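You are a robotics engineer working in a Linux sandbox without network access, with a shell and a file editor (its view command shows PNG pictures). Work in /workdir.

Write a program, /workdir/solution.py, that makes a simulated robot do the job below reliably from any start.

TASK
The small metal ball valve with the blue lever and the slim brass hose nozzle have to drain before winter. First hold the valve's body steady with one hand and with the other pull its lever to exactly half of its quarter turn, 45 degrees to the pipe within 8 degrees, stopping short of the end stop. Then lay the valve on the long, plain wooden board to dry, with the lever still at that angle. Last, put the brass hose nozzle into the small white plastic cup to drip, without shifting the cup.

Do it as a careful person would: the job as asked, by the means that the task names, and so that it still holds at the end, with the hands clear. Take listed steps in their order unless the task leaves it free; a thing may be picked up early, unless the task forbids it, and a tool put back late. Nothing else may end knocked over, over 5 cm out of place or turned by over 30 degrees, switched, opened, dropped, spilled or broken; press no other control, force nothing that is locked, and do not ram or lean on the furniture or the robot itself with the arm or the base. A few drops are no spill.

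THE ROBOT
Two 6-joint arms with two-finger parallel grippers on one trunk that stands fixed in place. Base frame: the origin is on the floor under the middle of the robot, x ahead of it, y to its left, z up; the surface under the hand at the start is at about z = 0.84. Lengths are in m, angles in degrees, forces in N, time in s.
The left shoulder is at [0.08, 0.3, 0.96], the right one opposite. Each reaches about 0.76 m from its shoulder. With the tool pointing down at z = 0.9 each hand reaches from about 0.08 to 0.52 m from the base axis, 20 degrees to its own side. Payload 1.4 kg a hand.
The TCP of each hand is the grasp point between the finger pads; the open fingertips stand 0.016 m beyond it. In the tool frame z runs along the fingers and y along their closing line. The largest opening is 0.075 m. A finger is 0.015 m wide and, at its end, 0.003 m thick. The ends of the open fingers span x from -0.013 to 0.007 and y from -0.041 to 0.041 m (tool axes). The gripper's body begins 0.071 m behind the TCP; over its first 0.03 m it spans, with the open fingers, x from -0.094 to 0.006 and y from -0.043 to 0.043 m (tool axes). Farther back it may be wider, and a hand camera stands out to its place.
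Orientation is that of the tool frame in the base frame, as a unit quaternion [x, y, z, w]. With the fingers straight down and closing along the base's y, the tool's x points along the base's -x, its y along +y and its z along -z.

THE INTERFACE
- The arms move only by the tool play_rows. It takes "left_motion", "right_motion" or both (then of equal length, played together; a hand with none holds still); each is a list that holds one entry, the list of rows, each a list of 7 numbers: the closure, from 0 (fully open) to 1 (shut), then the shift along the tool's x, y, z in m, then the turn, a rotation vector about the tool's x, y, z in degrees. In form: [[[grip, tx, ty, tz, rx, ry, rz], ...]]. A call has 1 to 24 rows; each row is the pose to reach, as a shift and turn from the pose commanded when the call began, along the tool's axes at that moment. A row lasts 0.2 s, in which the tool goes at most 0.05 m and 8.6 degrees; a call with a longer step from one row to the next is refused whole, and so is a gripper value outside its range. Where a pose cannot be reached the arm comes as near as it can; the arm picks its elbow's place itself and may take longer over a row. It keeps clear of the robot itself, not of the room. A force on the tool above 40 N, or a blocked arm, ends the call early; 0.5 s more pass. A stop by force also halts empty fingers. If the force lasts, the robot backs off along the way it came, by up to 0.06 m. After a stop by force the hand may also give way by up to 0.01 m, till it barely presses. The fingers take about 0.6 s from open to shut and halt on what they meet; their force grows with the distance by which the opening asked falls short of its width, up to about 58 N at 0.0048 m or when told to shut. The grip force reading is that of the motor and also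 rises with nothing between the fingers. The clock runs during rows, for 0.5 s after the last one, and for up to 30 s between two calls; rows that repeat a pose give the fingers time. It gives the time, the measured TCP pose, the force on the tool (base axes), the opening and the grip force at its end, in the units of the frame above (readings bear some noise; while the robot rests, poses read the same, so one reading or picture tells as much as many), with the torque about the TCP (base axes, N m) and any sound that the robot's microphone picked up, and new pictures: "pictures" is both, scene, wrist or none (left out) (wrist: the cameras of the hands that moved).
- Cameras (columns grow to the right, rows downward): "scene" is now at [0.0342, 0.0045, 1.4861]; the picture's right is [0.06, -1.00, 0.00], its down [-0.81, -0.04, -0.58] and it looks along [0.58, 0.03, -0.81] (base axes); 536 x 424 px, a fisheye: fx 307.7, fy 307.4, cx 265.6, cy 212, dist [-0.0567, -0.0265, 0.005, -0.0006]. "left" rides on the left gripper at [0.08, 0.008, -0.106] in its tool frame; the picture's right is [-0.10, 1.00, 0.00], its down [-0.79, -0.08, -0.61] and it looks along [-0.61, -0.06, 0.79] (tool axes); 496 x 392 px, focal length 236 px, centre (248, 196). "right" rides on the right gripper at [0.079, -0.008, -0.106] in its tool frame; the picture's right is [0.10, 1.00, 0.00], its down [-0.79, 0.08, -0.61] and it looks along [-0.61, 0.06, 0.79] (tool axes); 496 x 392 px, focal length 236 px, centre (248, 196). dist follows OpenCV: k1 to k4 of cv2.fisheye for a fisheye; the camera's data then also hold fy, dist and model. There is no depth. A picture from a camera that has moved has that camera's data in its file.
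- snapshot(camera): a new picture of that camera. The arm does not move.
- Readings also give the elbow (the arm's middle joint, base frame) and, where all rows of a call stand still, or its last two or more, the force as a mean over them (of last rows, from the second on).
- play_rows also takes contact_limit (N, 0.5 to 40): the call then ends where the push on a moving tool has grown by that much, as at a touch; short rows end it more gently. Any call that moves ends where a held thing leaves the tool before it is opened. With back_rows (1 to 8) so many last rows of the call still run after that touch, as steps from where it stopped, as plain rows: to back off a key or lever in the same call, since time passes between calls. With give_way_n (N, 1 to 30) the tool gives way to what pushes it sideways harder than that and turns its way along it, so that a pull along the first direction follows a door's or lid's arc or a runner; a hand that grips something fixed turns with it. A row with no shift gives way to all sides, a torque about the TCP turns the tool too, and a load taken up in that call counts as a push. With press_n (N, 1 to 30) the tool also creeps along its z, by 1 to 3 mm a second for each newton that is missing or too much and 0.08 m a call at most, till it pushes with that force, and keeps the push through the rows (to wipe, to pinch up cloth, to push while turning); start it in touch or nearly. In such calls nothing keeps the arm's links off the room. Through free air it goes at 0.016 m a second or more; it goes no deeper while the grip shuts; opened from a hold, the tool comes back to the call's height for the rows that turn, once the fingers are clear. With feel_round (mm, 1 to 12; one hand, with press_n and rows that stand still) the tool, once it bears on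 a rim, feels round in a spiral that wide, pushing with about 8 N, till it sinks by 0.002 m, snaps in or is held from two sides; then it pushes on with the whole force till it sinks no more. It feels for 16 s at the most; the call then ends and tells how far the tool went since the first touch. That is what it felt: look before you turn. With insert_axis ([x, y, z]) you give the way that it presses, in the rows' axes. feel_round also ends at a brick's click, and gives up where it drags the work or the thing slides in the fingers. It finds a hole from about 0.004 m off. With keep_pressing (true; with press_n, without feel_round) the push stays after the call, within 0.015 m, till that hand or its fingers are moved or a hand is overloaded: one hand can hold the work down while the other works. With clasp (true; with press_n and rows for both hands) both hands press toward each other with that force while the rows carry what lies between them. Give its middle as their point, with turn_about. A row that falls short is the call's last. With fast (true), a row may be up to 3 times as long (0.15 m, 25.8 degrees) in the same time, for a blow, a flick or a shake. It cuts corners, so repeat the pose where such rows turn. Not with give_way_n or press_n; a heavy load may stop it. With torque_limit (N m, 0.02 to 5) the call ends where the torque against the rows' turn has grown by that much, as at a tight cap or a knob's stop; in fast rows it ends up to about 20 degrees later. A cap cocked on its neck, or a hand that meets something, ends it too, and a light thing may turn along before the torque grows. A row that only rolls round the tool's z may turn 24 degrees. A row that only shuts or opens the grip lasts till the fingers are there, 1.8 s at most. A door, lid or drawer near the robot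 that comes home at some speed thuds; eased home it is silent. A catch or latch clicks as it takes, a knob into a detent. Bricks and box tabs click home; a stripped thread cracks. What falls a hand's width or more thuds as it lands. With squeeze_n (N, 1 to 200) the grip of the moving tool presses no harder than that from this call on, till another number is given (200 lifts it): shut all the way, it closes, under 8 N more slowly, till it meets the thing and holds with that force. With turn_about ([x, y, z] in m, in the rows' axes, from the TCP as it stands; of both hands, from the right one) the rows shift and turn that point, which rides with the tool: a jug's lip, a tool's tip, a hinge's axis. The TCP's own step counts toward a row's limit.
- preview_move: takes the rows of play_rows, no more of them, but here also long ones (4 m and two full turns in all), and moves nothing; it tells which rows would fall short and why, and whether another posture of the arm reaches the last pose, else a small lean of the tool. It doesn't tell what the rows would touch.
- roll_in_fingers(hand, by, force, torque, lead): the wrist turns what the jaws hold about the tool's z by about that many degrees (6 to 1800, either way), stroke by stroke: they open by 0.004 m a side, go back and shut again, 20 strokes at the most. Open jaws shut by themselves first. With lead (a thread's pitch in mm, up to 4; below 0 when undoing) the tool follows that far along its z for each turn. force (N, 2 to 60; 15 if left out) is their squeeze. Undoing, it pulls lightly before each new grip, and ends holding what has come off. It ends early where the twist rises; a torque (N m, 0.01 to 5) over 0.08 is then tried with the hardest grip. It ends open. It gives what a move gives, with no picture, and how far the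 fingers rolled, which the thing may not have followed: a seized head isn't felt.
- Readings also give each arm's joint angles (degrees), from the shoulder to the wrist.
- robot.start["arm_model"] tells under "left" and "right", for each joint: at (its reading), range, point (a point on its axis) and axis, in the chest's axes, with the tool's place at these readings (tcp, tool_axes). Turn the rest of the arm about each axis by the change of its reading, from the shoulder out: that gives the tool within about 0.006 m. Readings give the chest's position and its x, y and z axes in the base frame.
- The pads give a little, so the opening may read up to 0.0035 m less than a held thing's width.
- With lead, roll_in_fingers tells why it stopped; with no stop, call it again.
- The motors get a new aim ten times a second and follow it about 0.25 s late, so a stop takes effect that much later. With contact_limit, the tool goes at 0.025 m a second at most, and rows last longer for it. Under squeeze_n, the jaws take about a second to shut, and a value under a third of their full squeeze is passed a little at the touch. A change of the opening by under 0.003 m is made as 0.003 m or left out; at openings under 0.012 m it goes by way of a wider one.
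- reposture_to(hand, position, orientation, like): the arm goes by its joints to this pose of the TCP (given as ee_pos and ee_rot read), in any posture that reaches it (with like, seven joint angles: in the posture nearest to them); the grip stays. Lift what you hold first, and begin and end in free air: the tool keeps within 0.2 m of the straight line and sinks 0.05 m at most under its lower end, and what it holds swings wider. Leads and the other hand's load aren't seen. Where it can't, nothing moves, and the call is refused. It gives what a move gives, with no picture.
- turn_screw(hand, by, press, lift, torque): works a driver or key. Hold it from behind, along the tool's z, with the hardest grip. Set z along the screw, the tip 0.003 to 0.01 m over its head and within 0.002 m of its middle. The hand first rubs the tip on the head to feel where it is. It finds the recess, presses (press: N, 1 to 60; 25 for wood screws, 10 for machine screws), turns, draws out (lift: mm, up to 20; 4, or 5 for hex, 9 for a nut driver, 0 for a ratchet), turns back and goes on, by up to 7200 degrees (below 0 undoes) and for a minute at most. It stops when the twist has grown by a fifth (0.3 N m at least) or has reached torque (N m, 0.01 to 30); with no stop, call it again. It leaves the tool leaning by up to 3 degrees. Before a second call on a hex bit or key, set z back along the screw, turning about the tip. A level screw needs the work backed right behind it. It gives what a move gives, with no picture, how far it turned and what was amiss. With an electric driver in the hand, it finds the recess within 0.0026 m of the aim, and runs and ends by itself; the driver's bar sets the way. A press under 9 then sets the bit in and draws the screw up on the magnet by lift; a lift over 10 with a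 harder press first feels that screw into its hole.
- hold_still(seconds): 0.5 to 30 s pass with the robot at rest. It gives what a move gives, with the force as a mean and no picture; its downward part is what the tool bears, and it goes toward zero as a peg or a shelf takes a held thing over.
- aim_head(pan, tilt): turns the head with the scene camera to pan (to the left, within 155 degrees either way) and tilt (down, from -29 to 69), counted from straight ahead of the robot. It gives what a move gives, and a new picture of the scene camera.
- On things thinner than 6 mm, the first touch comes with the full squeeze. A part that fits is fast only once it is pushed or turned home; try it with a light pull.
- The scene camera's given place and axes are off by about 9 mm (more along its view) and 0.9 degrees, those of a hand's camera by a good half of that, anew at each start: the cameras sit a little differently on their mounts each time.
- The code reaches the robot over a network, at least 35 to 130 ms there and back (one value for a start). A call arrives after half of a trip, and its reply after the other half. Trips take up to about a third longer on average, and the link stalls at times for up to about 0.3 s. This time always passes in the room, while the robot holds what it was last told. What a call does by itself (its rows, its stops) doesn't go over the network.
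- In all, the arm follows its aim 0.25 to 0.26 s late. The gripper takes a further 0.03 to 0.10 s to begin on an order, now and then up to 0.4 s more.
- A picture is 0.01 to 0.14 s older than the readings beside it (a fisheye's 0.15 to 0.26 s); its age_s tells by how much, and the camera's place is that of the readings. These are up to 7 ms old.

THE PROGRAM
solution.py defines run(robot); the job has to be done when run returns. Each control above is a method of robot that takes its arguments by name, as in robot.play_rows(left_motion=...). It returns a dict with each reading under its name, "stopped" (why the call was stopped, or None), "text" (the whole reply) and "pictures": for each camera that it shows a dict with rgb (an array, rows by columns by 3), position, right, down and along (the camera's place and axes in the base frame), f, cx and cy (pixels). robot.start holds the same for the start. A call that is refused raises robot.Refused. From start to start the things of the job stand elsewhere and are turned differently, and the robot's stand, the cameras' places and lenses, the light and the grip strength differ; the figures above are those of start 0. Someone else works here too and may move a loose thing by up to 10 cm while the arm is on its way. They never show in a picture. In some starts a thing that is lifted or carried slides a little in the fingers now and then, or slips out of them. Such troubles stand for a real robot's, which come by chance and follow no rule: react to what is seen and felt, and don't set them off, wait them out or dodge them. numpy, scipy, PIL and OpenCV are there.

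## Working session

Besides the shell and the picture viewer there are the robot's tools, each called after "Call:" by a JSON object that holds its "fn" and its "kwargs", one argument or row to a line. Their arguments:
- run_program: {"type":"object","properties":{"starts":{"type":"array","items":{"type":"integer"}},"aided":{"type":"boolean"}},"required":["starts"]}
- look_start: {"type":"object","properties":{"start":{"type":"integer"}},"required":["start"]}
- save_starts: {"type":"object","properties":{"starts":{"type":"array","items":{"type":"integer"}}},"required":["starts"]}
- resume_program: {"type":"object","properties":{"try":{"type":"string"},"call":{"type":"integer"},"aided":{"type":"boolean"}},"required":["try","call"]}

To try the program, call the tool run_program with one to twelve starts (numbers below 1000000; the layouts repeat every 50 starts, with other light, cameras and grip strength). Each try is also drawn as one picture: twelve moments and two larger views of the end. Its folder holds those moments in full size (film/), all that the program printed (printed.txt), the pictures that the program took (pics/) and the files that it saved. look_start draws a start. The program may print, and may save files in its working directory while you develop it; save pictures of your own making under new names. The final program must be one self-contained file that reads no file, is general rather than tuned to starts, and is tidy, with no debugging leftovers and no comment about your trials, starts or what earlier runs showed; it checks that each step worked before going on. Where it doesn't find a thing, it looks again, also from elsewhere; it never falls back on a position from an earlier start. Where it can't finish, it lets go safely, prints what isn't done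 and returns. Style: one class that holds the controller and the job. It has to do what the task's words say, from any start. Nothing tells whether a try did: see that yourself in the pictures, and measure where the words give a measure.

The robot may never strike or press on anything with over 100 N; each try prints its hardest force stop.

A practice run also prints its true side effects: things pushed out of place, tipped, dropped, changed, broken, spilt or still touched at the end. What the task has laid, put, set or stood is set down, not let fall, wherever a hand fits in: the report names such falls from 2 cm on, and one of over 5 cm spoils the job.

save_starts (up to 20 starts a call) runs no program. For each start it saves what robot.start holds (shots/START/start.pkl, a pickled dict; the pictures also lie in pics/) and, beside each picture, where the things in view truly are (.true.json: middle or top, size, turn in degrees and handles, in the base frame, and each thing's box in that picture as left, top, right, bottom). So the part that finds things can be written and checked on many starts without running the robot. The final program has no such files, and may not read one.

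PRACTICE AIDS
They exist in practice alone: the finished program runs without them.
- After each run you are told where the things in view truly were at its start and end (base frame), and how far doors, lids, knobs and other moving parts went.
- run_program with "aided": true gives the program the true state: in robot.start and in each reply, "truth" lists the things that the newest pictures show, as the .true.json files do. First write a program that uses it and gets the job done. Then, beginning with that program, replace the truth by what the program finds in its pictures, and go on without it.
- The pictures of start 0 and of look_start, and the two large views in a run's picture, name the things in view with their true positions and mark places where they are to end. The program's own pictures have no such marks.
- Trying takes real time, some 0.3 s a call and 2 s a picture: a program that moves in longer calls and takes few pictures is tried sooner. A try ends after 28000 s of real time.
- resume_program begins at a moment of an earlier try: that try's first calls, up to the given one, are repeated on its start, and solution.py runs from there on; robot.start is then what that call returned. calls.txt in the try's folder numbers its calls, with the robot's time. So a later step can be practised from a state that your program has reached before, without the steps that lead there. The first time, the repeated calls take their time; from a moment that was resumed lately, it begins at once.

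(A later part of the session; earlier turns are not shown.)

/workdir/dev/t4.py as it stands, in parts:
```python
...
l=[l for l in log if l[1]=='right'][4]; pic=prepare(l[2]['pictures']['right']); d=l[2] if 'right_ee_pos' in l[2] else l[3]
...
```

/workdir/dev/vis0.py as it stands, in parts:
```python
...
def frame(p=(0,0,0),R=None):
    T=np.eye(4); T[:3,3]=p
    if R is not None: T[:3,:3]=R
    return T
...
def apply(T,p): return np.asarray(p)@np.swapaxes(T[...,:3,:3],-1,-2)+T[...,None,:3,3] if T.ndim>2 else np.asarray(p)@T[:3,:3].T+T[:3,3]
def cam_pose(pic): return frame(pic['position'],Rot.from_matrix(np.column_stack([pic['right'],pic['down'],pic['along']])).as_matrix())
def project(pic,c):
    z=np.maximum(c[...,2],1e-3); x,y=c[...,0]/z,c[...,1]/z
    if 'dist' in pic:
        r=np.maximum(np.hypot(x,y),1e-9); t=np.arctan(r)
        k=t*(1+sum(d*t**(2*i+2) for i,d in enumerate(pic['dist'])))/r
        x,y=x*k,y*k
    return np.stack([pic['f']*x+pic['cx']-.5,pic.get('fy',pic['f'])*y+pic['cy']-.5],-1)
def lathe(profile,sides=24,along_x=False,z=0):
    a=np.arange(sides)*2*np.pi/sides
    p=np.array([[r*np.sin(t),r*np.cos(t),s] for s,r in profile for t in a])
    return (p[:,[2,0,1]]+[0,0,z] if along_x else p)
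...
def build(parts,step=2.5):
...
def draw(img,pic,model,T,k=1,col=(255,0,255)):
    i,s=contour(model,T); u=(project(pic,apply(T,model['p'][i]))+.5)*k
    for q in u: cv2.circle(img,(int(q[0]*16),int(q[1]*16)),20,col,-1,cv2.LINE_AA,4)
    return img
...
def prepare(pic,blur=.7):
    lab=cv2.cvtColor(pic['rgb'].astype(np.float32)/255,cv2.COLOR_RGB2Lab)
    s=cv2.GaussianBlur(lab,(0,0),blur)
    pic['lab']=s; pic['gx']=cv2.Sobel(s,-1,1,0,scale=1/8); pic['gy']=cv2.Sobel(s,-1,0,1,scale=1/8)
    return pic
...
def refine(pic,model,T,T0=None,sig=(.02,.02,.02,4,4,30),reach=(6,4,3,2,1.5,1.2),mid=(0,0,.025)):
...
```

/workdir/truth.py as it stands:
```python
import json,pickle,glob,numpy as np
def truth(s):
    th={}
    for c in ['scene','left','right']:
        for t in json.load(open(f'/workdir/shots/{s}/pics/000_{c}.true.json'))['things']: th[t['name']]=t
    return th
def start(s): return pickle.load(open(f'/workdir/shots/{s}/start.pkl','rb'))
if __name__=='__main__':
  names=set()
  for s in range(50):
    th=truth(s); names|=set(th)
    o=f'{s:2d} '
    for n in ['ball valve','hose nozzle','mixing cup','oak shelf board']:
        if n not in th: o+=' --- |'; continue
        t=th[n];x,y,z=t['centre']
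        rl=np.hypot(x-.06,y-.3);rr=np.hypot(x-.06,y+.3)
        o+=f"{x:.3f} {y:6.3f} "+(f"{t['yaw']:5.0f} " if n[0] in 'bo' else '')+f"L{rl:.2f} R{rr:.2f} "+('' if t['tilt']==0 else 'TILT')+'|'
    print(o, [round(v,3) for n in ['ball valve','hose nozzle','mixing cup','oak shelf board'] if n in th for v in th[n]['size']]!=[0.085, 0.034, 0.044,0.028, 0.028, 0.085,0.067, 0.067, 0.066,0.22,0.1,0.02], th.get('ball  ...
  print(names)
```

View /workdir/pics/m.png

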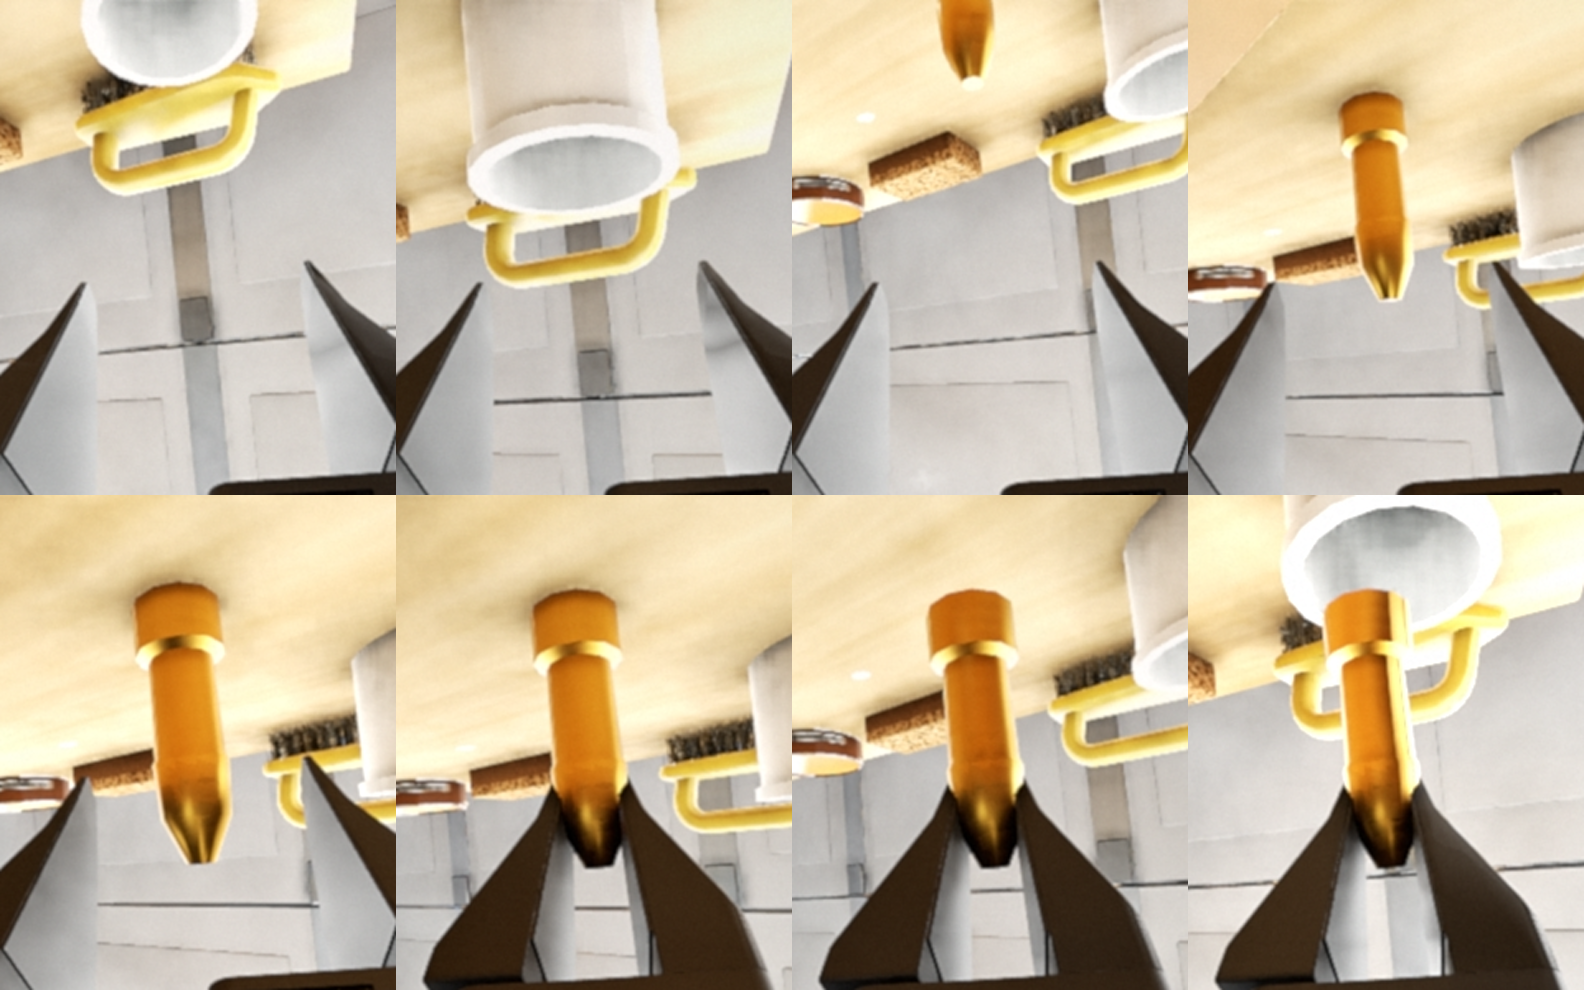

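```bash
cd /workdir; cat > dev/c2.py <<'E'
import sys,pickle; sys.path.insert(0,'dev')
from vis0 import *
from scipy.optimize import minimize
inv=np.linalg.inv
log={l[0]:l for l in pickle.load(open('runs/012_start2/log.pkl','rb'))}
def noz(h1=16,r2=9.5,z2=50,z3=55,r3=10.8,z4=66,r4=10.2,r5=4): return [(lathe([(0,14),(h1,14)]),0),(lathe([(h1-1,r2),(z2,r2)]),0),(lathe([(z2,r2),(z3,r3),(z4,r4),(85,r5)]),0)]
def cup(r0=28,r1=31,zl=61,ri=27.5): return [(lathe([(0,r0),(zl,r1)],32),0),(lathe([(zl,33.5),(66,33.5)],32),0),(lathe([(65.9,ri),(66.1,ri)],32),0)]
out=[]
for f,x0,names,P in ((noz,[16,9.5,50,55,10.8,66,10.2,4],['n2','n3'],[.595,.069,.84]),(cup,[28,31,61,27.5],['c2'],[.696,.148,.84])):
    pics=[prepare(dict(log[n][2]['pictures']['left'])) for n in names]; x=np.array(x0,float); M=build(f(*x))
    Ts=[]
    for p in pics:
        T0=inv(cam_pose(p))@frame(P)
        Ts.append(max((refine(p,M,T0@frame([a,b,c]),T0,sig=(.02,.02,.02,4,4,1),reach=(10,8,6,4,3,2,1.5)) for a in(-.01,0,.01) for b in(-.01,0,.01) for c in (-.01,0,.01)),key=lambda r:r[1])[0])
    def ev(x):
        M=build(f(*x)); r=[refine(p,M,T,sig=(.02,.02,.02,4,4,1),reach=(2,1.5,1.2)) for p,T in zip(pics,Ts)]; return sum(q[2] for q in r),r
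    best,r=ev(x)
    for st in (2,1,1,.5,.5,.25):
        for i in range(len(x)):
            for d in (st,-st):
                y=x.copy(); y[i]+=d; s,q=ev(y)
                if s>best: best,x,r=s,y,q; Ts=[k[0] for k in r]
    print(x,[q[1] for q in r],[((cam_pose(p)@T)[:3,3]-P).round(4) for p,T in zip(pics,Ts)])
    for p,T in zip(pics,Ts):
        im=cv2.resize(p['rgb'],None,fx=3,fy=3,interpolation=cv2.INTER_CUBIC); draw(im,p,build(f(*x)),T,3); out.append(im[0:720,480:980,::-1])
cv2.imwrite('pics/m.png',np.hstack(out))
E
python3 dev/c2.py
```

```text
[15.   10.25 50.   53.5   8.8  69.    9.7   4.25] [np.float64(0.6855708936852474), np.float64(0.6889179762560649)] [array([-0.0029,  0.0026, -0.0052]), array([-0.0056,  0.0027, -0.0036])]
[31.   31.   61.   27.75] [np.float64(0.5071094901758368)] [array([-0.0247,  0.0039,  0.0044])]
```

View /workdir/pics/m.png

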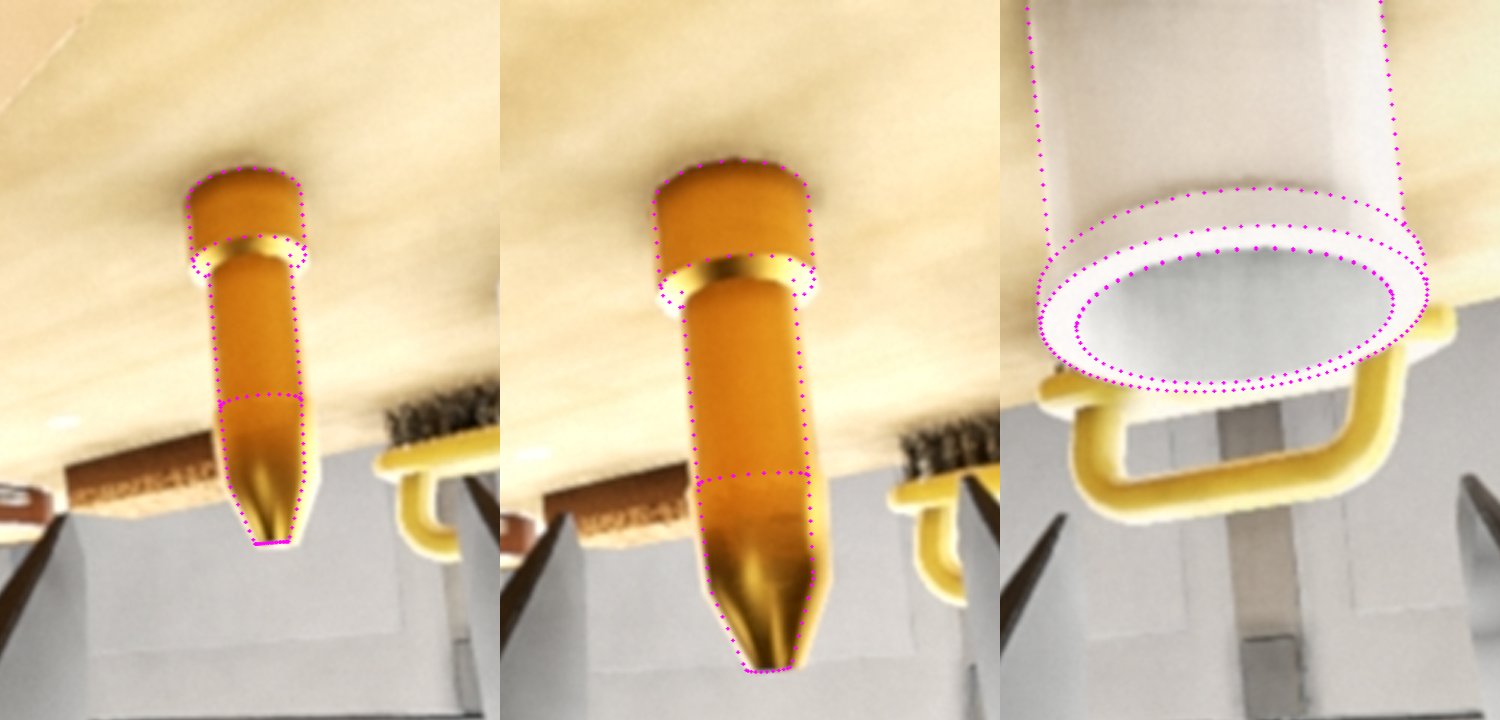

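```bash
cd /workdir; cat > dev/c3.py <<'E'
import sys,pickle; sys.path.insert(0,'dev'); sys.path.insert(0,'.')
from vis0 import *
from truth import *
inv=np.linalg.inv
def cup(r0=31,r1=31,zl=61,ri=27.75,ro=33.5,h=66): return [(lathe([(0,r0),(zl,r1)],32),0),(lathe([(zl,ro),(h,ro)],32),0),(lathe([(h-.1,ri),(h+.1,ri)],32),0)]
pics=[];Ts=[]
for s in range(0,50,2):
    p=prepare(dict(start(s)['pictures']['scene'])); t=truth(s)['mixing cup']; pics.append(p); Ts.append(inv(cam_pose(p))@frame([*t['centre'][:2],.84]))
for k in (.95,1,1.05,1.1,1.15,1.2):
  o=[]
  for kz in (.95,1,1.05,1.1):
    M=build([(p*[k,k,kz],c) for p,c in cup()])
    o.append(np.mean([max(refine(p,M,T@frame([a,b,0]),T,sig=(.01,.01,.005,1,1,1),reach=(3,2,1.5,1.2))[2] for a in(-.012,0,.012) for b in (-.008,.008)) for p,T in zip(pics,Ts)]))
  print(k,np.round(o,3))
print(json.load(open('shots/2/pics/000_scene.true.json'))['things'][0].keys(), truth(2)['mixing cup'],truth(2)['hose nozzle'])
E
python3 dev/c3.py
```

```text
0.95 [1.594 1.652 1.685 1.678]
1 [1.657 1.701 1.728 1.724]
1.05 [1.706 1.745 1.766 1.746]
1.1 [1.76  1.797 1.803 1.762]
1.15 [1.801 1.824 1.813 1.765]
1.2 [1.793 1.791 1.748 1.681]
dict_keys(['name', 'centre', 'size', 'yaw', 'tilt', 'foot_top_z', 'box']) {'name': 'mixing cup', 'centre': [0.696, 0.148, 0.873], 'size': [0.067, 0.067, 0.066], 'yaw': -165.0, 'tilt': 0, 'foot_top_z': [0.84, 0.906]} {'name': 'hose nozzle', 'centre': [0.595, 0.069, 0.882], 'size': [0.028, 0.028, 0.085], 'yaw': 101.0, 'tilt': 0, 'foot_top_z': [0.84, 0.925]}
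```

```bash
cd /workdir; cat > dev/c4.py <<'E'
import sys,pickle; sys.path.insert(0,'dev'); sys.path.insert(0,'.')
from vis0 import *
from truth import *
inv=np.linalg.inv
t=[]
for s in range(50):
    p=start(s)['pictures']['scene']; th=truth(s); row=[]
    for n in ('ball valve','hose nozzle','mixing cup'):
        u=project(p,apply(inv(cam_pose(p)),np.array(th[n]['centre'])))
        row.append(cv2.resize(cv2.getRectSubPix(p['rgb'],(44,48),tuple(map(float,u))),None,fx=2,fy=2,interpolation=cv2.INTER_CUBIC)[...,::-1])
    im=np.hstack(row); cv2.putText(im,str(s),(2,12),0,.45,(255,0,255),1); t.append(im)
t+=[t[0]*0]*4
cv2.imwrite('pics/m.png',np.vstack([np.hstack(t[i:i+6]) for i in range(0,54,6)]))
E
python3 dev/c4.py
```

```text
(no output)
```

View /workdir/pics/m.png

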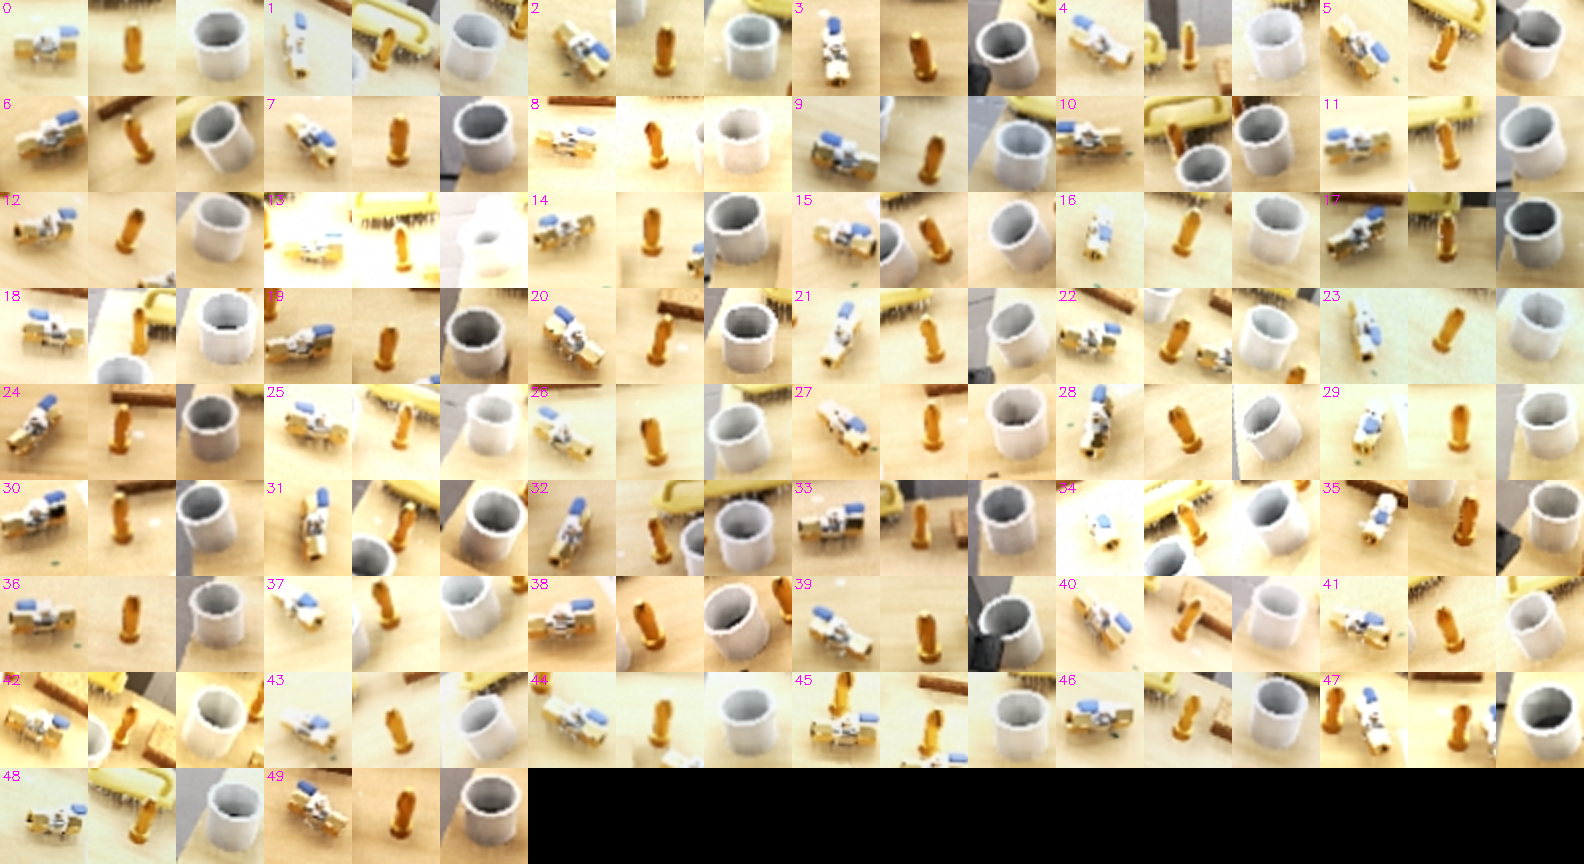

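```bash
mkdir -p /workdir/src; cd /workdir; cat > src/a_head.py <<'E'
"""Half-close a ball valve, lay it on the board, and stand the hose nozzle in the cup.

Poses are 4 x 4 matrices in metres and angles are degrees; shapes are drawn in millimetres.
Things are found by fitting the outlines of their shapes to the pictures: the head camera
tells roughly where they stand, and the hand cameras guide the last centimetres.
"""
from functools import lru_cache
from itertools import product

import cv2
import numpy as np
from numpy.linalg import inv, norm
from scipy import ndimage
from scipy.spatial import ConvexHull
from scipy.spatial.transform import Rotation

TABLE = 0.84
BOARD_TOP = TABLE + 0.02
SIDE = {"left": 1.0, "right": -1.0}


# ---------------------------------------------------------------- poses

def frame(place=(0, 0, 0), axes=np.eye(3)):
    """Pose from a place and axes; either may be a stack."""
    place, axes = np.asarray(place, float), np.asarray(axes, float)
    pose = np.zeros(np.broadcast_shapes(place.shape[:-1], axes.shape[:-2]) + (4, 4))
    pose[..., :3, :3], pose[..., :3, 3], pose[..., 3, 3] = axes, place, 1
    return pose


def shift(x=0.0, y=0.0, z=0.0):
    return frame(np.stack(np.broadcast_arrays(x, y, z), -1))


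def turn(axis, angle):
    half_turns = np.asarray(angle, float)[..., None] * np.eye(3)["xyz".index(axis)]
    axes = Rotation.from_rotvec(half_turns.reshape(-1, 3), degrees=True).as_matrix()
    return frame(axes=axes.reshape(np.shape(angle) + (3, 3)))


def tool(heading, tilt):
    """Hand with its fingers down, then raised by tilt toward the heading."""
    return turn("z", heading) @ turn("y", 180 - np.asarray(tilt))


def apply(pose, points):
    moved = np.atleast_2d(points) @ np.swapaxes(pose[..., :3, :3], -1, -2) + pose[..., None, :3, 3]
    return moved[..., 0, :] if np.ndim(points) == 1 else moved


def rotation_vector(pose):
    return Rotation.from_matrix(pose[:3, :3]).as_rotvec(degrees=True)


def from_vectors(place, rotation):
    return frame(place, Rotation.from_rotvec(rotation, degrees=True).as_matrix())


def bearing(vector):
    return np.degrees(np.arctan2(vector[..., 1], vector[..., 0]))


def wrap(angle):
    return (angle + 180) % 360 - 180


def grid(*ranges):
    """All combinations of the values, as one flat array for each range."""
    return [g.ravel() for g in np.meshgrid(*ranges, indexing="ij")]

E
cat > src/b_shapes.py <<'E'

# ---------------------------------------------------------------- shapes

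def lathe(*profile, sides=24):
    """Corners of a turned part from (height, radius) pairs."""
    angles = np.arange(sides) * 2 * np.pi / sides
    return np.array([[r * np.cos(a), r * np.sin(a), z] for z, r in profile for a in angles])


def block(xs, ys, zs):
    return np.array(list(product(xs, ys, zs)), float)


def convex_parts(name, lever):
    """Convex parts of a thing, its foot at the origin. The first part bears its colour."""
    if name == "board":
        return [block((-110, 110), (-50, 50), (0, 20))]
    if name == "nozzle":
        return [lathe((14, 10.5), (68, 10.5), (85, 4.5)), lathe((0, 14), (15, 14))]
    if name == "cup":
        return [lathe((0, 35), (60, 36)), lathe((60, 38.7), (66, 38.7)), lathe((65.9, 32), (66.1, 32))]
    arc = np.radians(np.arange(-90, 91, 15))
    edge = [(15, -8.75), (15, 8.75), *zip(33.75 + 8.75 * np.cos(arc), 8.75 * np.sin(arc))]
    sleeve = np.array([[x, y, z] for x, y in edge for z in (50.7, 53.3)])
    pipe = [lathe((17.5, 15.3), (42.5, 15.3), sides=6), lathe((-17.5, 15.3), (-42.5, 15.3), sides=6),
            lathe((-17.5, 12.5), (-7, 17), (7, 17), (17.5, 12.5))]
    return [apply(turn("z", -lever), sleeve), *(part[:, ::-1] + [0, 0, 17] for part in pipe),
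            lathe((30, 6.8), (43.5, 6.8), sides=16), lathe((45.5, 5.5), (51.3, 5.5), sides=12)]


@lru_cache(maxsize=None)
def shape(name, lever=0):
    """Points along all edges of a thing, with what is needed to tell which of them show."""
    parts, rows, planes = convex_parts(name, lever), [], []
    for number, corners in enumerate(parts):
        hull = ConvexHull(corners)
        normals = hull.equations[:, :3]
        planes.append(np.unique(hull.equations.round(5), axis=0) * [1, 1, 1, 0.001])
        for face, side in product(range(len(normals)), range(3)):
            other = hull.neighbors[face, side]
            if other > face and normals[face] @ normals[other] < 0.9995:
                a, b = corners[np.delete(hull.simplices[face], side)]
                length = norm(b - a)
                count = max(1, round(length / (6 if name == "board" else 2.5)))
                rows += [[*(a + (k + 0.5) / count * (b - a)) / 1000, *(b - a) / length,
                          *normals[face], *normals[other], length / count, number] for k in range(count)]
    rows, corners = np.array(rows), np.vstack(parts) / 1000
    coloured = rows[rows[:, 13] == 0, :3]
    core = (coloured[::len(coloured) // 16] + coloured.mean(0)) / 2
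    return dict(name=name, points=rows[:, :3], along=rows[:, 3:6], normals=(rows[:, 6:9], rows[:, 9:12]),
                length=rows[:, 12], blue=(rows[:, 13] == 0) & (name == "valve"), planes=planes, core=core,
                corners=corners, middle=(corners.min(0) + corners.max(0)) / 2,
                size=norm(corners.max(0) - corners.min(0)))

E
cat > src/c_vision.py <<'E'

# ---------------------------------------------------------------- pictures

def prepare(picture):
    """Adds the camera's pose and, for each thing, how well each pixel has its colour."""
    rgb = picture["rgb"].astype(np.float32) / 255
    axes = np.column_stack([picture["right"], picture["down"], picture["along"]])
    red, _, blue = np.moveaxis(cv2.GaussianBlur(rgb, (0, 0), 0.7), -1, 0)
    warmth = (red - blue) / (red + blue + 0.04)
    colours = dict(valve=(-warmth - 0.04) / 0.1, nozzle=(warmth - 0.4) / 0.25,
                   cup=np.minimum(2 - abs(warmth - 0.01) / 0.06, red / 0.15 - 1),
                   board=np.minimum(warmth / 0.06, red / 0.15 - 2))
    return dict(picture, pose=frame(picture["position"], Rotation.from_matrix(axes).as_matrix()),
                lab=cv2.cvtColor(rgb, cv2.COLOR_RGB2Lab), slopes={}, free=np.ones_like(red),
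                colour={name: match.clip(0, 1) for name, match in colours.items()})


def project(picture, points):
    """Pixels of points that are given in the camera's frame."""
    flat = points[..., :2] / np.maximum(points[..., 2:], 1e-3)
    if "dist" in picture:
        radius = np.maximum(norm(flat, axis=-1, keepdims=True), 1e-9)
        angle = np.arctan(radius)
        flat = flat * angle * np.polyval([*picture["dist"][::-1], 1], angle ** 2) / radius
    return flat * [picture["f"], picture.get("fy", picture["f"])] + [picture["cx"] - 0.5, picture["cy"] - 0.5]


def sample(image, pixels):
    table = pixels.reshape(-1, pixels.shape[-2], 2).astype(np.float32)
    return cv2.remap(image, table, None, cv2.INTER_LINEAR).reshape(pixels.shape[:-1] + image.shape[2:])


def outline(picture, model, pose):
    """Edge points that show at this pose (camera frame): place, pixel, outward normal, blue, weight."""
    eye = inv(pose)[:3, 3]
    first, second = (((eye - model["points"]) * normal).sum(1) > 0 for normal in model["normals"])
    crease = (model["normals"][0] * model["normals"][1]).sum(1) < 0.7
    shown = np.flatnonzero((first != second) | (crease & first & ~model["blue"]))
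    for planes in model["planes"]:
        points = model["points"][shown]
        height = points @ planes[:, :3].T + planes[:, 3] + 0.0003
        rate = (eye - points) @ planes[:, :3].T + 1e-12
        enters = np.where(rate < 0, -height / rate, 0).max(1)
        leaves = np.where(rate >= 0, -height / rate, 1).min(1)
        shown = shown[enters >= leaves]
    points, blue = model["points"][shown], model["blue"][shown]
    pixels, ahead, outside = (project(picture, apply(pose, points + 0.001 * step))
                              for step in (0, model["along"][shown], sum(model["normals"])[shown]))
    length = norm(ahead - pixels, axis=1) + 1e-9
    normals = (ahead - pixels)[:, ::-1] * [1, -1] / length[:, None]
    normals *= np.where(((outside - pixels) * normals).sum(1) < 0, -1, 1)[:, None]
    return points, pixels, normals, blue, length * model["length"][shown] * np.where(blue, 2.5, 1)


def edge_evidence(picture, pixels, normals, blue, blur=0.7):
    """Strength of the picture's edges across the normals, and how surely (0 to 1) they run that way."""
    if blur not in picture["slopes"]:
        smooth = cv2.GaussianBlur(picture["lab"], (0, 0), blur)
        picture["slopes"][blur] = [cv2.Sobel(smooth, -1, k, 1 - k, scale=(blur + 0.7) / 11.2) for k in (1, 0)]
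    gx, gy = (sample(slope, pixels) for slope in picture["slopes"][blur])
    nx, ny = np.float32(normals[:, :1]), np.float32(normals[:, 1:])
    across, along = (np.where(blue, g[..., 2], np.sqrt(np.einsum("...k,...k", g, g)))
                     for g in (gx * nx + gy * ny, gx * ny - gy * nx))
    across = np.maximum(across, 0) * sample(picture["free"], pixels)
    return across, across ** 2 / (across ** 2 + 4 * along ** 2 + 9)


def match(picture, model, pose, moves=np.zeros((1, 3)), blur=0.7):
    """How well (0 to 1) the picture shows the thing at this pose (camera frame) after each move."""
    points, _, normals, blue, weight = outline(picture, model, pose)
    if len(moves) > 1:
        every = slice(None, None, len(points) // 60 + 1)
        points, normals, blue, weight = points[every], normals[every], blue[every], weight[every]
    pixels = project(picture, apply(pose, points) + moves[:, None])
    seen = np.maximum(sample(picture["free"], pixels) @ weight, 0.6 * weight.sum())
    edges = edge_evidence(picture, pixels, normals, blue, blur)[1] @ weight / seen
    core = project(picture, apply(pose, model["core"]) + moves[:, None])
    free = sample(picture["free"], core)
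    colour = ((sample(picture["colour"][model["name"]], core) * free).sum(1) + 1) / (free.sum(1) + 2)
    return edges * np.minimum(1, 0.2 + colour)


def refine(picture, model, pose, prior, spread, reaches):
    """Draws a pose (camera frame) onto the picture's edges, within a spread about the prior."""
    stiffness = np.r_[spread[:3], np.radians(spread[3:])] ** -2
    middle = model["middle"]
    for reach in reaches:
        points, pixels, normals, blue, weight = outline(picture, model, pose)
        steps = np.linspace(-2 * reach, 2 * reach, 25)
        strength, sure = edge_evidence(picture, pixels + steps[:, None, None] * normals, normals, blue)
        peak = (strength[1:-1] >= strength[:-2]) & (strength[1:-1] > strength[2:])
        appeal = np.sqrt(strength) * sure * np.exp(-0.5 * (steps / reach) ** 2)[:, None]
        best, each = (appeal[1:-1] * peak).argmax(0) + 1, np.arange(len(points))
        low, top, high = (strength[best + k, each] for k in (-1, 0, 1))
        between = np.clip(0.5 * (low - high) / np.minimum(low - 2 * top + high, -1e-6), -0.5, 0.5)
        miss = steps[best] + (steps[1] - steps[0]) * between
        weight = weight * sure[best, each] * peak[best - 1, each] / 12
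        nudges = [*np.eye(3), *(np.cross(axis, points - middle) for axis in np.eye(3))]
        slope = np.stack([((project(picture, apply(pose, points + 1e-4 * nudge)) - pixels) * normals).sum(1)
                          for nudge in nudges], 1) * 1e4
        drift = inv(prior) @ pose
        drift = np.r_[apply(drift, middle) - middle, np.radians(rotation_vector(drift))]
        change = np.zeros(6)
        for _ in range(5):
            trust = weight / ((reach / 2) ** 2 + (miss - slope @ change) ** 2)
            change = np.linalg.solve(slope.T @ (slope * trust[:, None]) + np.diag(stiffness),
                                     slope.T @ (trust * miss) - stiffness * drift)
        pose = pose @ from_vectors(middle + change[:3], np.degrees(change[3:])) @ frame(-middle)
    return pose


def search(picture, model, poses, reach, spread, keep=6):
    """Best match and pose (base frame) of a thing within reach of any of the poses, along the table."""
    view = inv(picture["pose"])
    pixel = norm(apply(view @ poses[0], model["middle"])) / picture["f"]
    step = max(1.5 * pixel, model["size"] / 30)
    blur = round(max(0.7, 0.6 * step / pixel), 1)
    span = np.arange(-int(reach / step), int(reach / step) + 1) * step
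    moves = np.column_stack(grid(span, span, [0]))
    found = []
    for pose in poses:
        scores = match(picture, model, view @ pose, moves @ view[:3, :3].T, blur).reshape(len(span), -1)
        peaks = np.flatnonzero(scores == ndimage.maximum_filter(scores, 5))
        found += [(scores.flat[k], frame(moves[k]) @ pose) for k in peaks]
    reaches = np.geomspace(2.5 * blur, 1.2, 6)
    fits = [refine(picture, model, view @ pose, view @ pose, spread, reaches)
            for _, pose in sorted(found, key=lambda pair: -pair[0])[:keep]]
    score, pose = max(((match(picture, model, fit)[0], fit) for fit in fits), key=lambda pair: pair[0])
    return score, picture["pose"] @ pose


def search_table(picture, model, rests=(np.eye(4),), yaws=(0,)):
    """Best match and pose of a thing anywhere on the table, resting in one of the given ways."""
    cells = shift(*grid(np.arange(0.35, 0.85, 0.08), np.arange(-0.4, 0.41, 0.08), [TABLE]))
    colour = ndimage.maximum_filter(cv2.blur(picture["colour"][model["name"]], (3, 3)), 45)
    likely = sample(colour, project(picture, apply(inv(picture["pose"]) @ cells, model["middle"]))) > 0.5
    poses = [cell @ turn("z", yaw) @ rest for cell in cells[likely] for yaw in yaws for rest in rests]
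    if not poses:
        return 0.0, None
    return search(picture, model, poses, 0.044, (0.01, 0.01, 0.003, 1, 1, 10), keep=12)

E
cat > dev/v1.py <<'E'
import sys,time; sys.path.insert(0,'.')
from truth import *
for f in ('a_head','b_shapes','c_vision'): exec(open(f'src/{f}.py').read())
N={'valve':('ball valve',range(0,360,15)),'nozzle':('hose nozzle',(0,)),'cup':('mixing cup',(0,)),'board':('oak shelf board',range(0,180,6))}
for name in sys.argv[1:]:
    t0=time.time(); ok=[];bad=[];E=[]
    for s in range(50):
        p=prepare(start(s)['pictures']['scene']); t=truth(s)[N[name][0]]
        sc,T=search_table(p,shape(name),yaws=N[name][1])
        if T is None: bad.append((s,0)); continue
        e=(T[:2,3]-t['centre'][:2])*1000; dy=wrap(bearing(T[:3,0])-t['yaw']) if name=='valve' else wrap(2*(bearing(T[:3,0])-t['yaw']))/2 if name=='board' else 0
        if norm(e)<45 and abs(dy)<20: ok.append((round(sc,2),s)); E.append([*e,dy])
        else: bad.append((s,round(sc,2),T[:2,3].round(2).tolist(),round(dy)))
    print(name,'t',round((time.time()-t0)/50,1),'low',[(float(a),b) for a,b in sorted(ok)[:6]],'med',np.median([o[0] for o in ok]),'bad',bad,'err',np.mean(E,0).round(1),np.std(E,0).round(1),np.abs(E).max(0).round())
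E
export OMP_NUM_THREADS=1; (python3 dev/v1.py nozzle cup valve &  python3 dev/v1.py board; wait) 2>&1 | sed 's/np.float64//g'
```

```text
nozzle t 0.2 low [(0.31, 4), (0.36, 10), (0.45, 1), (0.5, 11), (0.51, 17), (0.53, 31)] med 0.62 bad [(37, (0.64), [0.66, 0.02], 0)] err [-0.7  0.   0. ] [14.1  9.4  0. ] [27. 19.  0.]
cup t 0.5 low [(0.42, 8), (0.48, 25), (0.48, 42), (0.5, 40), (0.5, 43), (0.51, 12)] med 0.595 bad [(13, (0.33), [0.47, 0.4], 0), (37, (0.58), [0.64, 0.09], 0)] err [3.8 0.1 0. ] [11.8  9.6  0. ] [28. 20.  0.]
valve t 1.1 low [(0.33, 34), (0.4, 1), (0.41, 21), (0.41, 43), (0.43, 23), (0.43, 32)] med 0.48 bad [(8, 0), (13, 0)] err [ 2.6 -0.4  0.5] [13.2  9.9  3.1] [40. 21. 15.]
board t 3.4 low [(0.57, 8), (0.58, 34), (0.58, 36), (0.59, 2), (0.59, 42), (0.6, 3)] med 0.63 bad [(0, (0.66), [0.76, -0.04], 41), (1, (0.59), [0.79, 0.01], 31), (4, (0.59), [0.72, -0.26], 81), (6, (0.59), [0.77, -0.1], -74), (11, (0.58), [0.76, -0.2], -6), (13, (0.48), [0.86, 0.05], -35), (14, (0.59), [0.84, -0.14], 88), (16, (0.65), [0.82, 0.02], 4), (19, (0.55), [0.74, -0.19], 86), (20, (0.55), [0.8, 0.06], 83), (21, (0.58), [0.75, -0.11], 60), (22, (0.57), [0.77, -0.19], 62), (23, (0.63), [0.83, -0.09], 4), (24, (0.58), [0.82, -0.14], -1), (25, (0.52), [0.44, -0.4], -86), (26, (0.54), [0.73, 0.08], -4), (28, (0.68), [0.82, -0.04], 21), (37, (0.59), [0.81, -0.2], 15), (38, (0.6), [0.77, -0.14], -1), (39, (0.64), [0.78, 0.0], 0), (41, (0.56), [0.81, -0.19], -2), (43, (0.54), [0.77, -0.15], -6), (44, (0.67), [0.8, -0.01], -83), (46, (0.57), [0.77, -0.06], 58), (47, (0.66), [0.75, -0.06], 5), (48, (0.56), [0.82, -0.07], -12)] err [ 3.9 -0.1 -0.2] [ 9.3 11.   0.8] [20. 27.  2.]
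```

```bash
cd /workdir; python3 - <<'E'
import re
p='src/b_shapes.py'; s=open(p).read()
s=s.replace("""    core = (coloured[::len(coloured) // 16] + coloured.mean(0)) / 2
""","""    core = (coloured[::len(coloured) // 16] + coloured.mean(0)) / 2
    if name == "board":
        core = block(np.linspace(-95, 95, 9), (-36, -12, 12, 36), (20,)) / 1000
""")
open(p,'w').write(s)
p='src/c_vision.py'; s=open(p).read()
s=s.replace("""    red, _, blue = np.moveaxis(cv2.GaussianBlur(rgb, (0, 0), 0.7), -1, 0)
    warmth = (red - blue) / (red + blue + 0.04)
""","""    lab, smooth = cv2.cvtColor(rgb, cv2.COLOR_RGB2Lab), cv2.GaussianBlur(rgb, (0, 0), 0.7)
    red, blue = smooth[..., 0], smooth[..., 2]
    warmth = (red - blue) / (red + blue + 0.04)
    pattern = norm(cv2.morphologyEx(cv2.blur(lab, (3, 3)), cv2.MORPH_GRADIENT, np.ones((5, 5))), axis=-1)
""").replace("board=np.minimum(warmth / 0.06, red / 0.15 - 2))","board=np.minimum.reduce([warmth / 0.06, red / 0.15 - 2, 2 - pattern / 8]))").replace("lab=cv2.cvtColor(rgb, cv2.COLOR_RGB2Lab), slopes","lab=lab, slopes")
s=s.replace("return edges * np.minimum(1, 0.2 + colour)","return edges * np.minimum(1, 0.1 + colour)")
open(p,'w').write(s)
E
sed -i 's/norm(e)<45/norm(e)<60/' dev/v1.py
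export OMP_NUM_THREADS=1; (python3 dev/v1.py nozzle cup valve &  python3 dev/v1.py board; wait) 2>&1 | sed 's/np.float64//g'
```

```text
nozzle t 0.2 low [(0.26, 4), (0.34, 10), (0.39, 1), (0.45, 11), (0.48, 17), (0.48, 31)] med 0.62 bad [] err [0.7 0.1 0. ] [14.4  9.4  0. ] [46. 19.  0.]
cup t 0.5 low [(0.37, 8), (0.41, 42), (0.44, 35), (0.45, 12), (0.47, 41), (0.48, 25)] med 0.55 bad [(13, (0.33), [0.47, 0.4], 0)] err [4.8 0.4 0. ] [13.1  9.6  0. ] [45. 20.  0.]
valve t 1.0 low [(0.29, 34), (0.37, 21), (0.39, 43), (0.4, 1), (0.4, 42), (0.4, 45)] med 0.48 bad [(8, 0), (13, 0)] err [ 2.5 -0.4  0.4] [13.2 10.   3.2] [40. 21. 15.]
board t 3.5 low [(0.51, 6), (0.53, 46), (0.54, 23), (0.56, 20), (0.56, 22), (0.56, 38)] med 0.6 bad [(13, (0.21), [0.86, -0.09], 51), (14, (0.51), [0.43, -0.06], 88), (19, (0.54), [0.61, 0.25], -3), (21, (0.48), [0.37, -0.11], 62), (25, (0.47), [0.43, -0.18], -86), (44, (0.54), [0.42, -0.17], -88)] err [ 3.4  0.7 -0.2] [9.5 9.1 0.7] [29. 17.  2.]
```

```bash
cd /workdir; cat > dev/v2.py <<'E'
import sys,time; sys.path.insert(0,'.')
from truth import *
for f in ('a_head','b_shapes','c_vision'): exec(open(f'src/{f}.py').read())
def draw(im,p,M,T,k,col):
    for q in (outline(p,M,inv(p['pose'])@T)[1]+.5)*k: cv2.circle(im,(int(q[0]*16),int(q[1]*16)),16,col,-1,cv2.LINE_AA,4)
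out=[]
for s in (14,19,21,25,44,6):
    p=prepare(start(s)['pictures']['scene']); t=truth(s)['oak shelf board']; M=shape('board')
    sc,T=search_table(p,M,yaws=range(0,180,6)); W=frame([*t['centre'][:2],.84])@turn('z',t['yaw'])
    s2,T2=search(p,M,[W],.04,(.01,.01,.003,1,1,10))
    im=cv2.resize(p['rgb'],None,fx=2,fy=2,interpolation=cv2.INTER_CUBIC); draw(im,p,M,T,2,(255,0,255))
    u=(project(p,apply(inv(p['pose']),W[:3,3]))*2).astype(int); print(s,sc,s2)
    out.append(cv2.getRectSubPix(im,(460,320),(float(u[0]+40),float(u[1]-20)))[...,::-1])
cv2.imwrite('pics/m.png',np.vstack([np.hstack(out[:3]),np.hstack(out[3:])]))
E
python3 dev/v2.py
```

```text
14 0.5078616808187596 0.4628278160590353
19 0.5356795806069379 0.6067322004526885
21 0.4802918341017005 0.4507380600397768
25 0.4661164867096503 0.44721301117196827
44 0.5377539197675162 0.5211155532294113
6 0.5144204776331031 0.5144574089138083
```

View /workdir/pics/m.png

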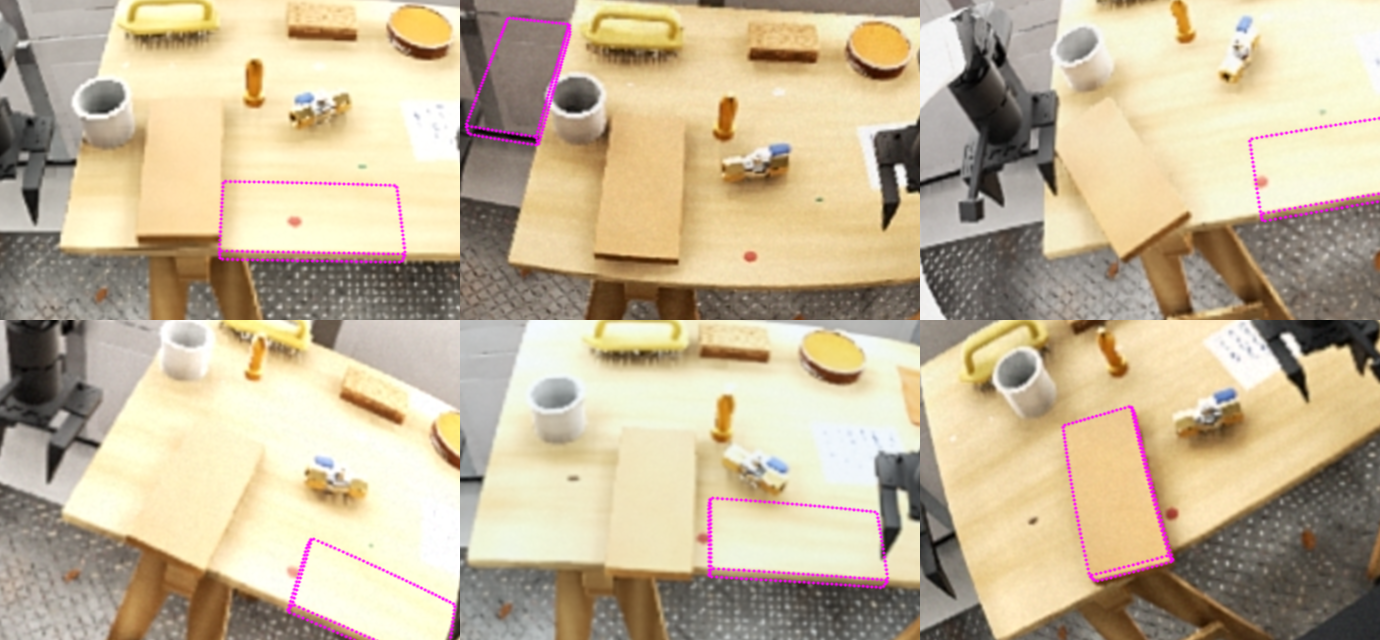

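```bash
cd /workdir; cat > dev/v3.py <<'E'
import sys,time; sys.path.insert(0,'.')
from truth import *
for f in ('a_head','b_shapes','c_vision'): exec(open(f'src/{f}.py').read())
out=[]
for s in range(50):
    p=prepare(start(s)['pictures']['scene'])
    X,Y=np.meshgrid(np.linspace(.82,.28,80),np.linspace(.33,-.45,116),indexing='ij')
    u=project(p,apply(inv(p['pose']),np.stack([X,Y,X*0+.86],-1).reshape(-1,3))).reshape(80,116,2)
    lab=sample(cv2.GaussianBlur(p['lab'],(0,0),1.2),u); a=lab[...,1]; m=np.median(a[25:55,35:95])
    im=cv2.resize(np.clip(128+(a-m)*16,0,255).astype(np.uint8),None,fx=1.6,fy=1.6); cv2.putText(im,str(s),(2,12),0,.45,255,1); out.append(im)
out+=[out[0]*0]*6
cv2.imwrite('pics/m.png',np.vstack([np.hstack(out[i:i+8]) for i in range(0,56,8)]))
E
python3 dev/v3.py
```

```text
(no output)
```

View /workdir/pics/m.png

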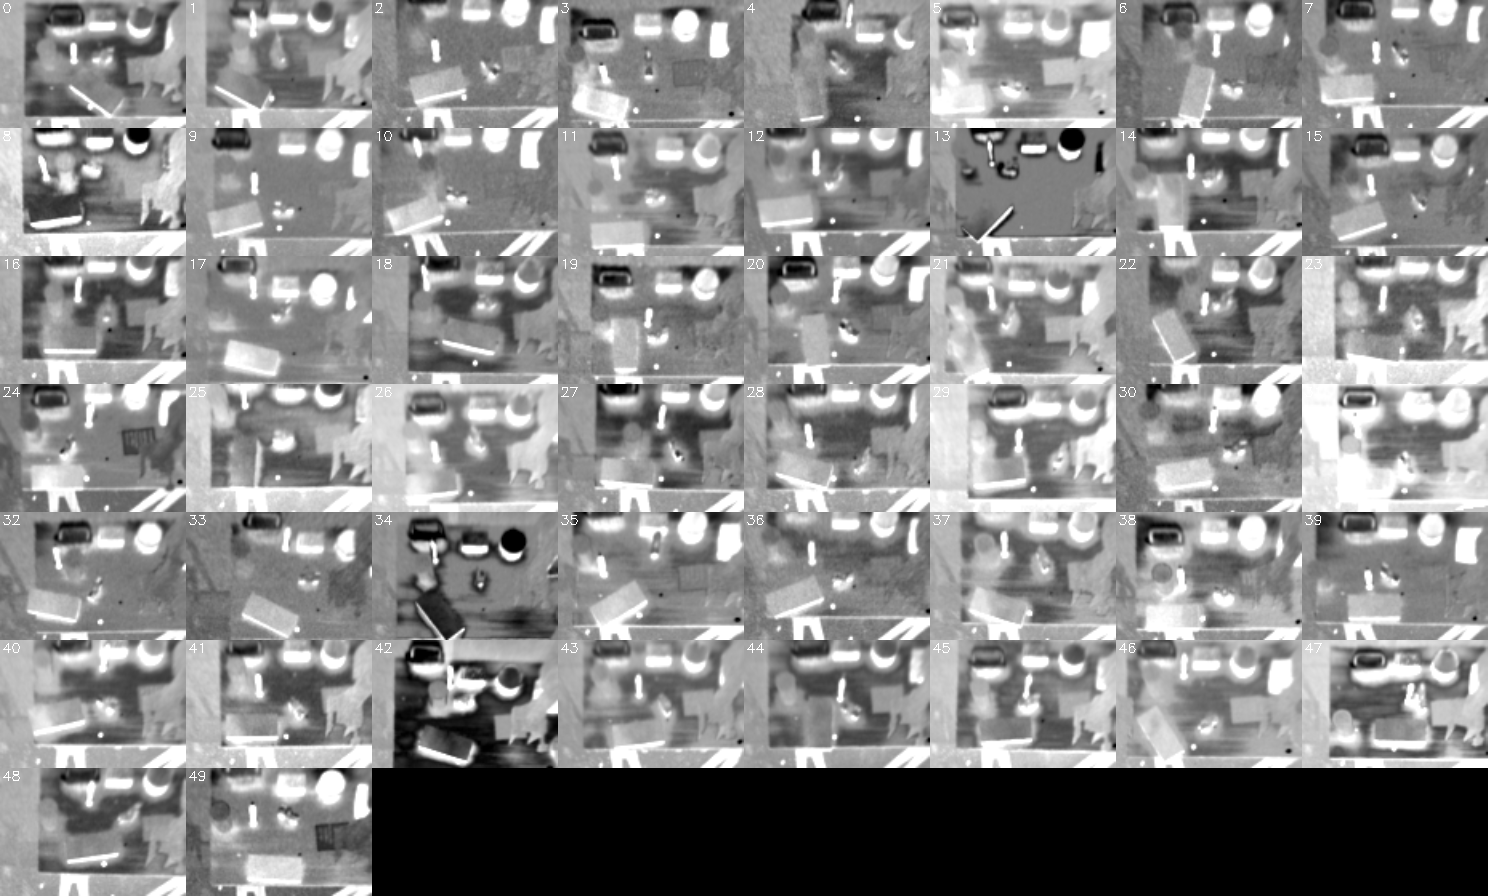

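```bash
cd /workdir; python3 - <<'E'
p='src/b_shapes.py'; s=open(p).read()
s=s.replace("""blue=(rows[:, 13] == 0) & (name == "valve"), planes=planes, core=core,""","""tinted=(rows[:, 13] == 0) & (name in TINT), planes=planes, core=core,""")
s=s.replace("""shapes

def lathe""","""shapes

# How the lever and the board differ from what is around them, in Lab colours.
TINT = {"valve": np.float32([0, 0, -1]), "board": np.float32([-1.5, 1.5, 0.7])}


def lathe""")
open(p,'w').write(s)
p='src/c_vision.py'; s=open(p).read()
s=s.replace('model["blue"]','model["tinted"]').replace("outward normal, blue, weight","outward normal, tinted, weight")
s=s.replace("points, blue = ","points, tinted = ").replace("normals, blue","normals, tinted").replace("np.where(blue, 2.5, 1)","np.where(tinted, 2.5, 1)").replace("blue[every]","tinted[every]")
s=s.replace("def edge_evidence(picture, pixels","def edge_evidence(picture, model, pixels").replace("edge_evidence(picture, pixels","edge_evidence(picture, model, pixels")
s=s.replace("""    across, along = (np.where(blue, g[..., 2], np.sqrt""","""    tint = TINT.get(model["name"], np.zeros(3))
    across, along = (np.where(tinted, -g @ tint, np.sqrt""")
open(p,'w').write(s)
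E
export OMP_NUM_THREADS=1; (python3 dev/v1.py valve &  python3 dev/v1.py board; wait) 2>&1 | sed 's/np.float64//g'
```

```text
valve t 1.1 low [(0.29, 34), (0.37, 21), (0.39, 43), (0.4, 1), (0.4, 42), (0.4, 45)] med 0.48 bad [(8, 0), (13, 0)] err [ 2.5 -0.4  0.4] [13.2 10.   3.2] [40. 21. 15.]
board t 3.7 low [(0.26, 44), (0.31, 4), (0.33, 46), (0.34, 14), (0.37, 8), (0.37, 39)] med 0.47 bad [(6, (0.35), [0.88, 0.15], -72), (13, (0.21), [0.31, -0.0], -46), (19, (0.43), [0.85, -0.12], 87), (20, (0.3), [0.72, 0.29], -7), (21, (0.34), [0.87, -0.06], 63), (25, (0.27), [0.3, 0.37], 37), (38, (0.42), [0.88, 0.1], 0)] err [ 3.  -1.4  0. ] [ 9.6 10.8  1. ] [27. 27.  5.]
```

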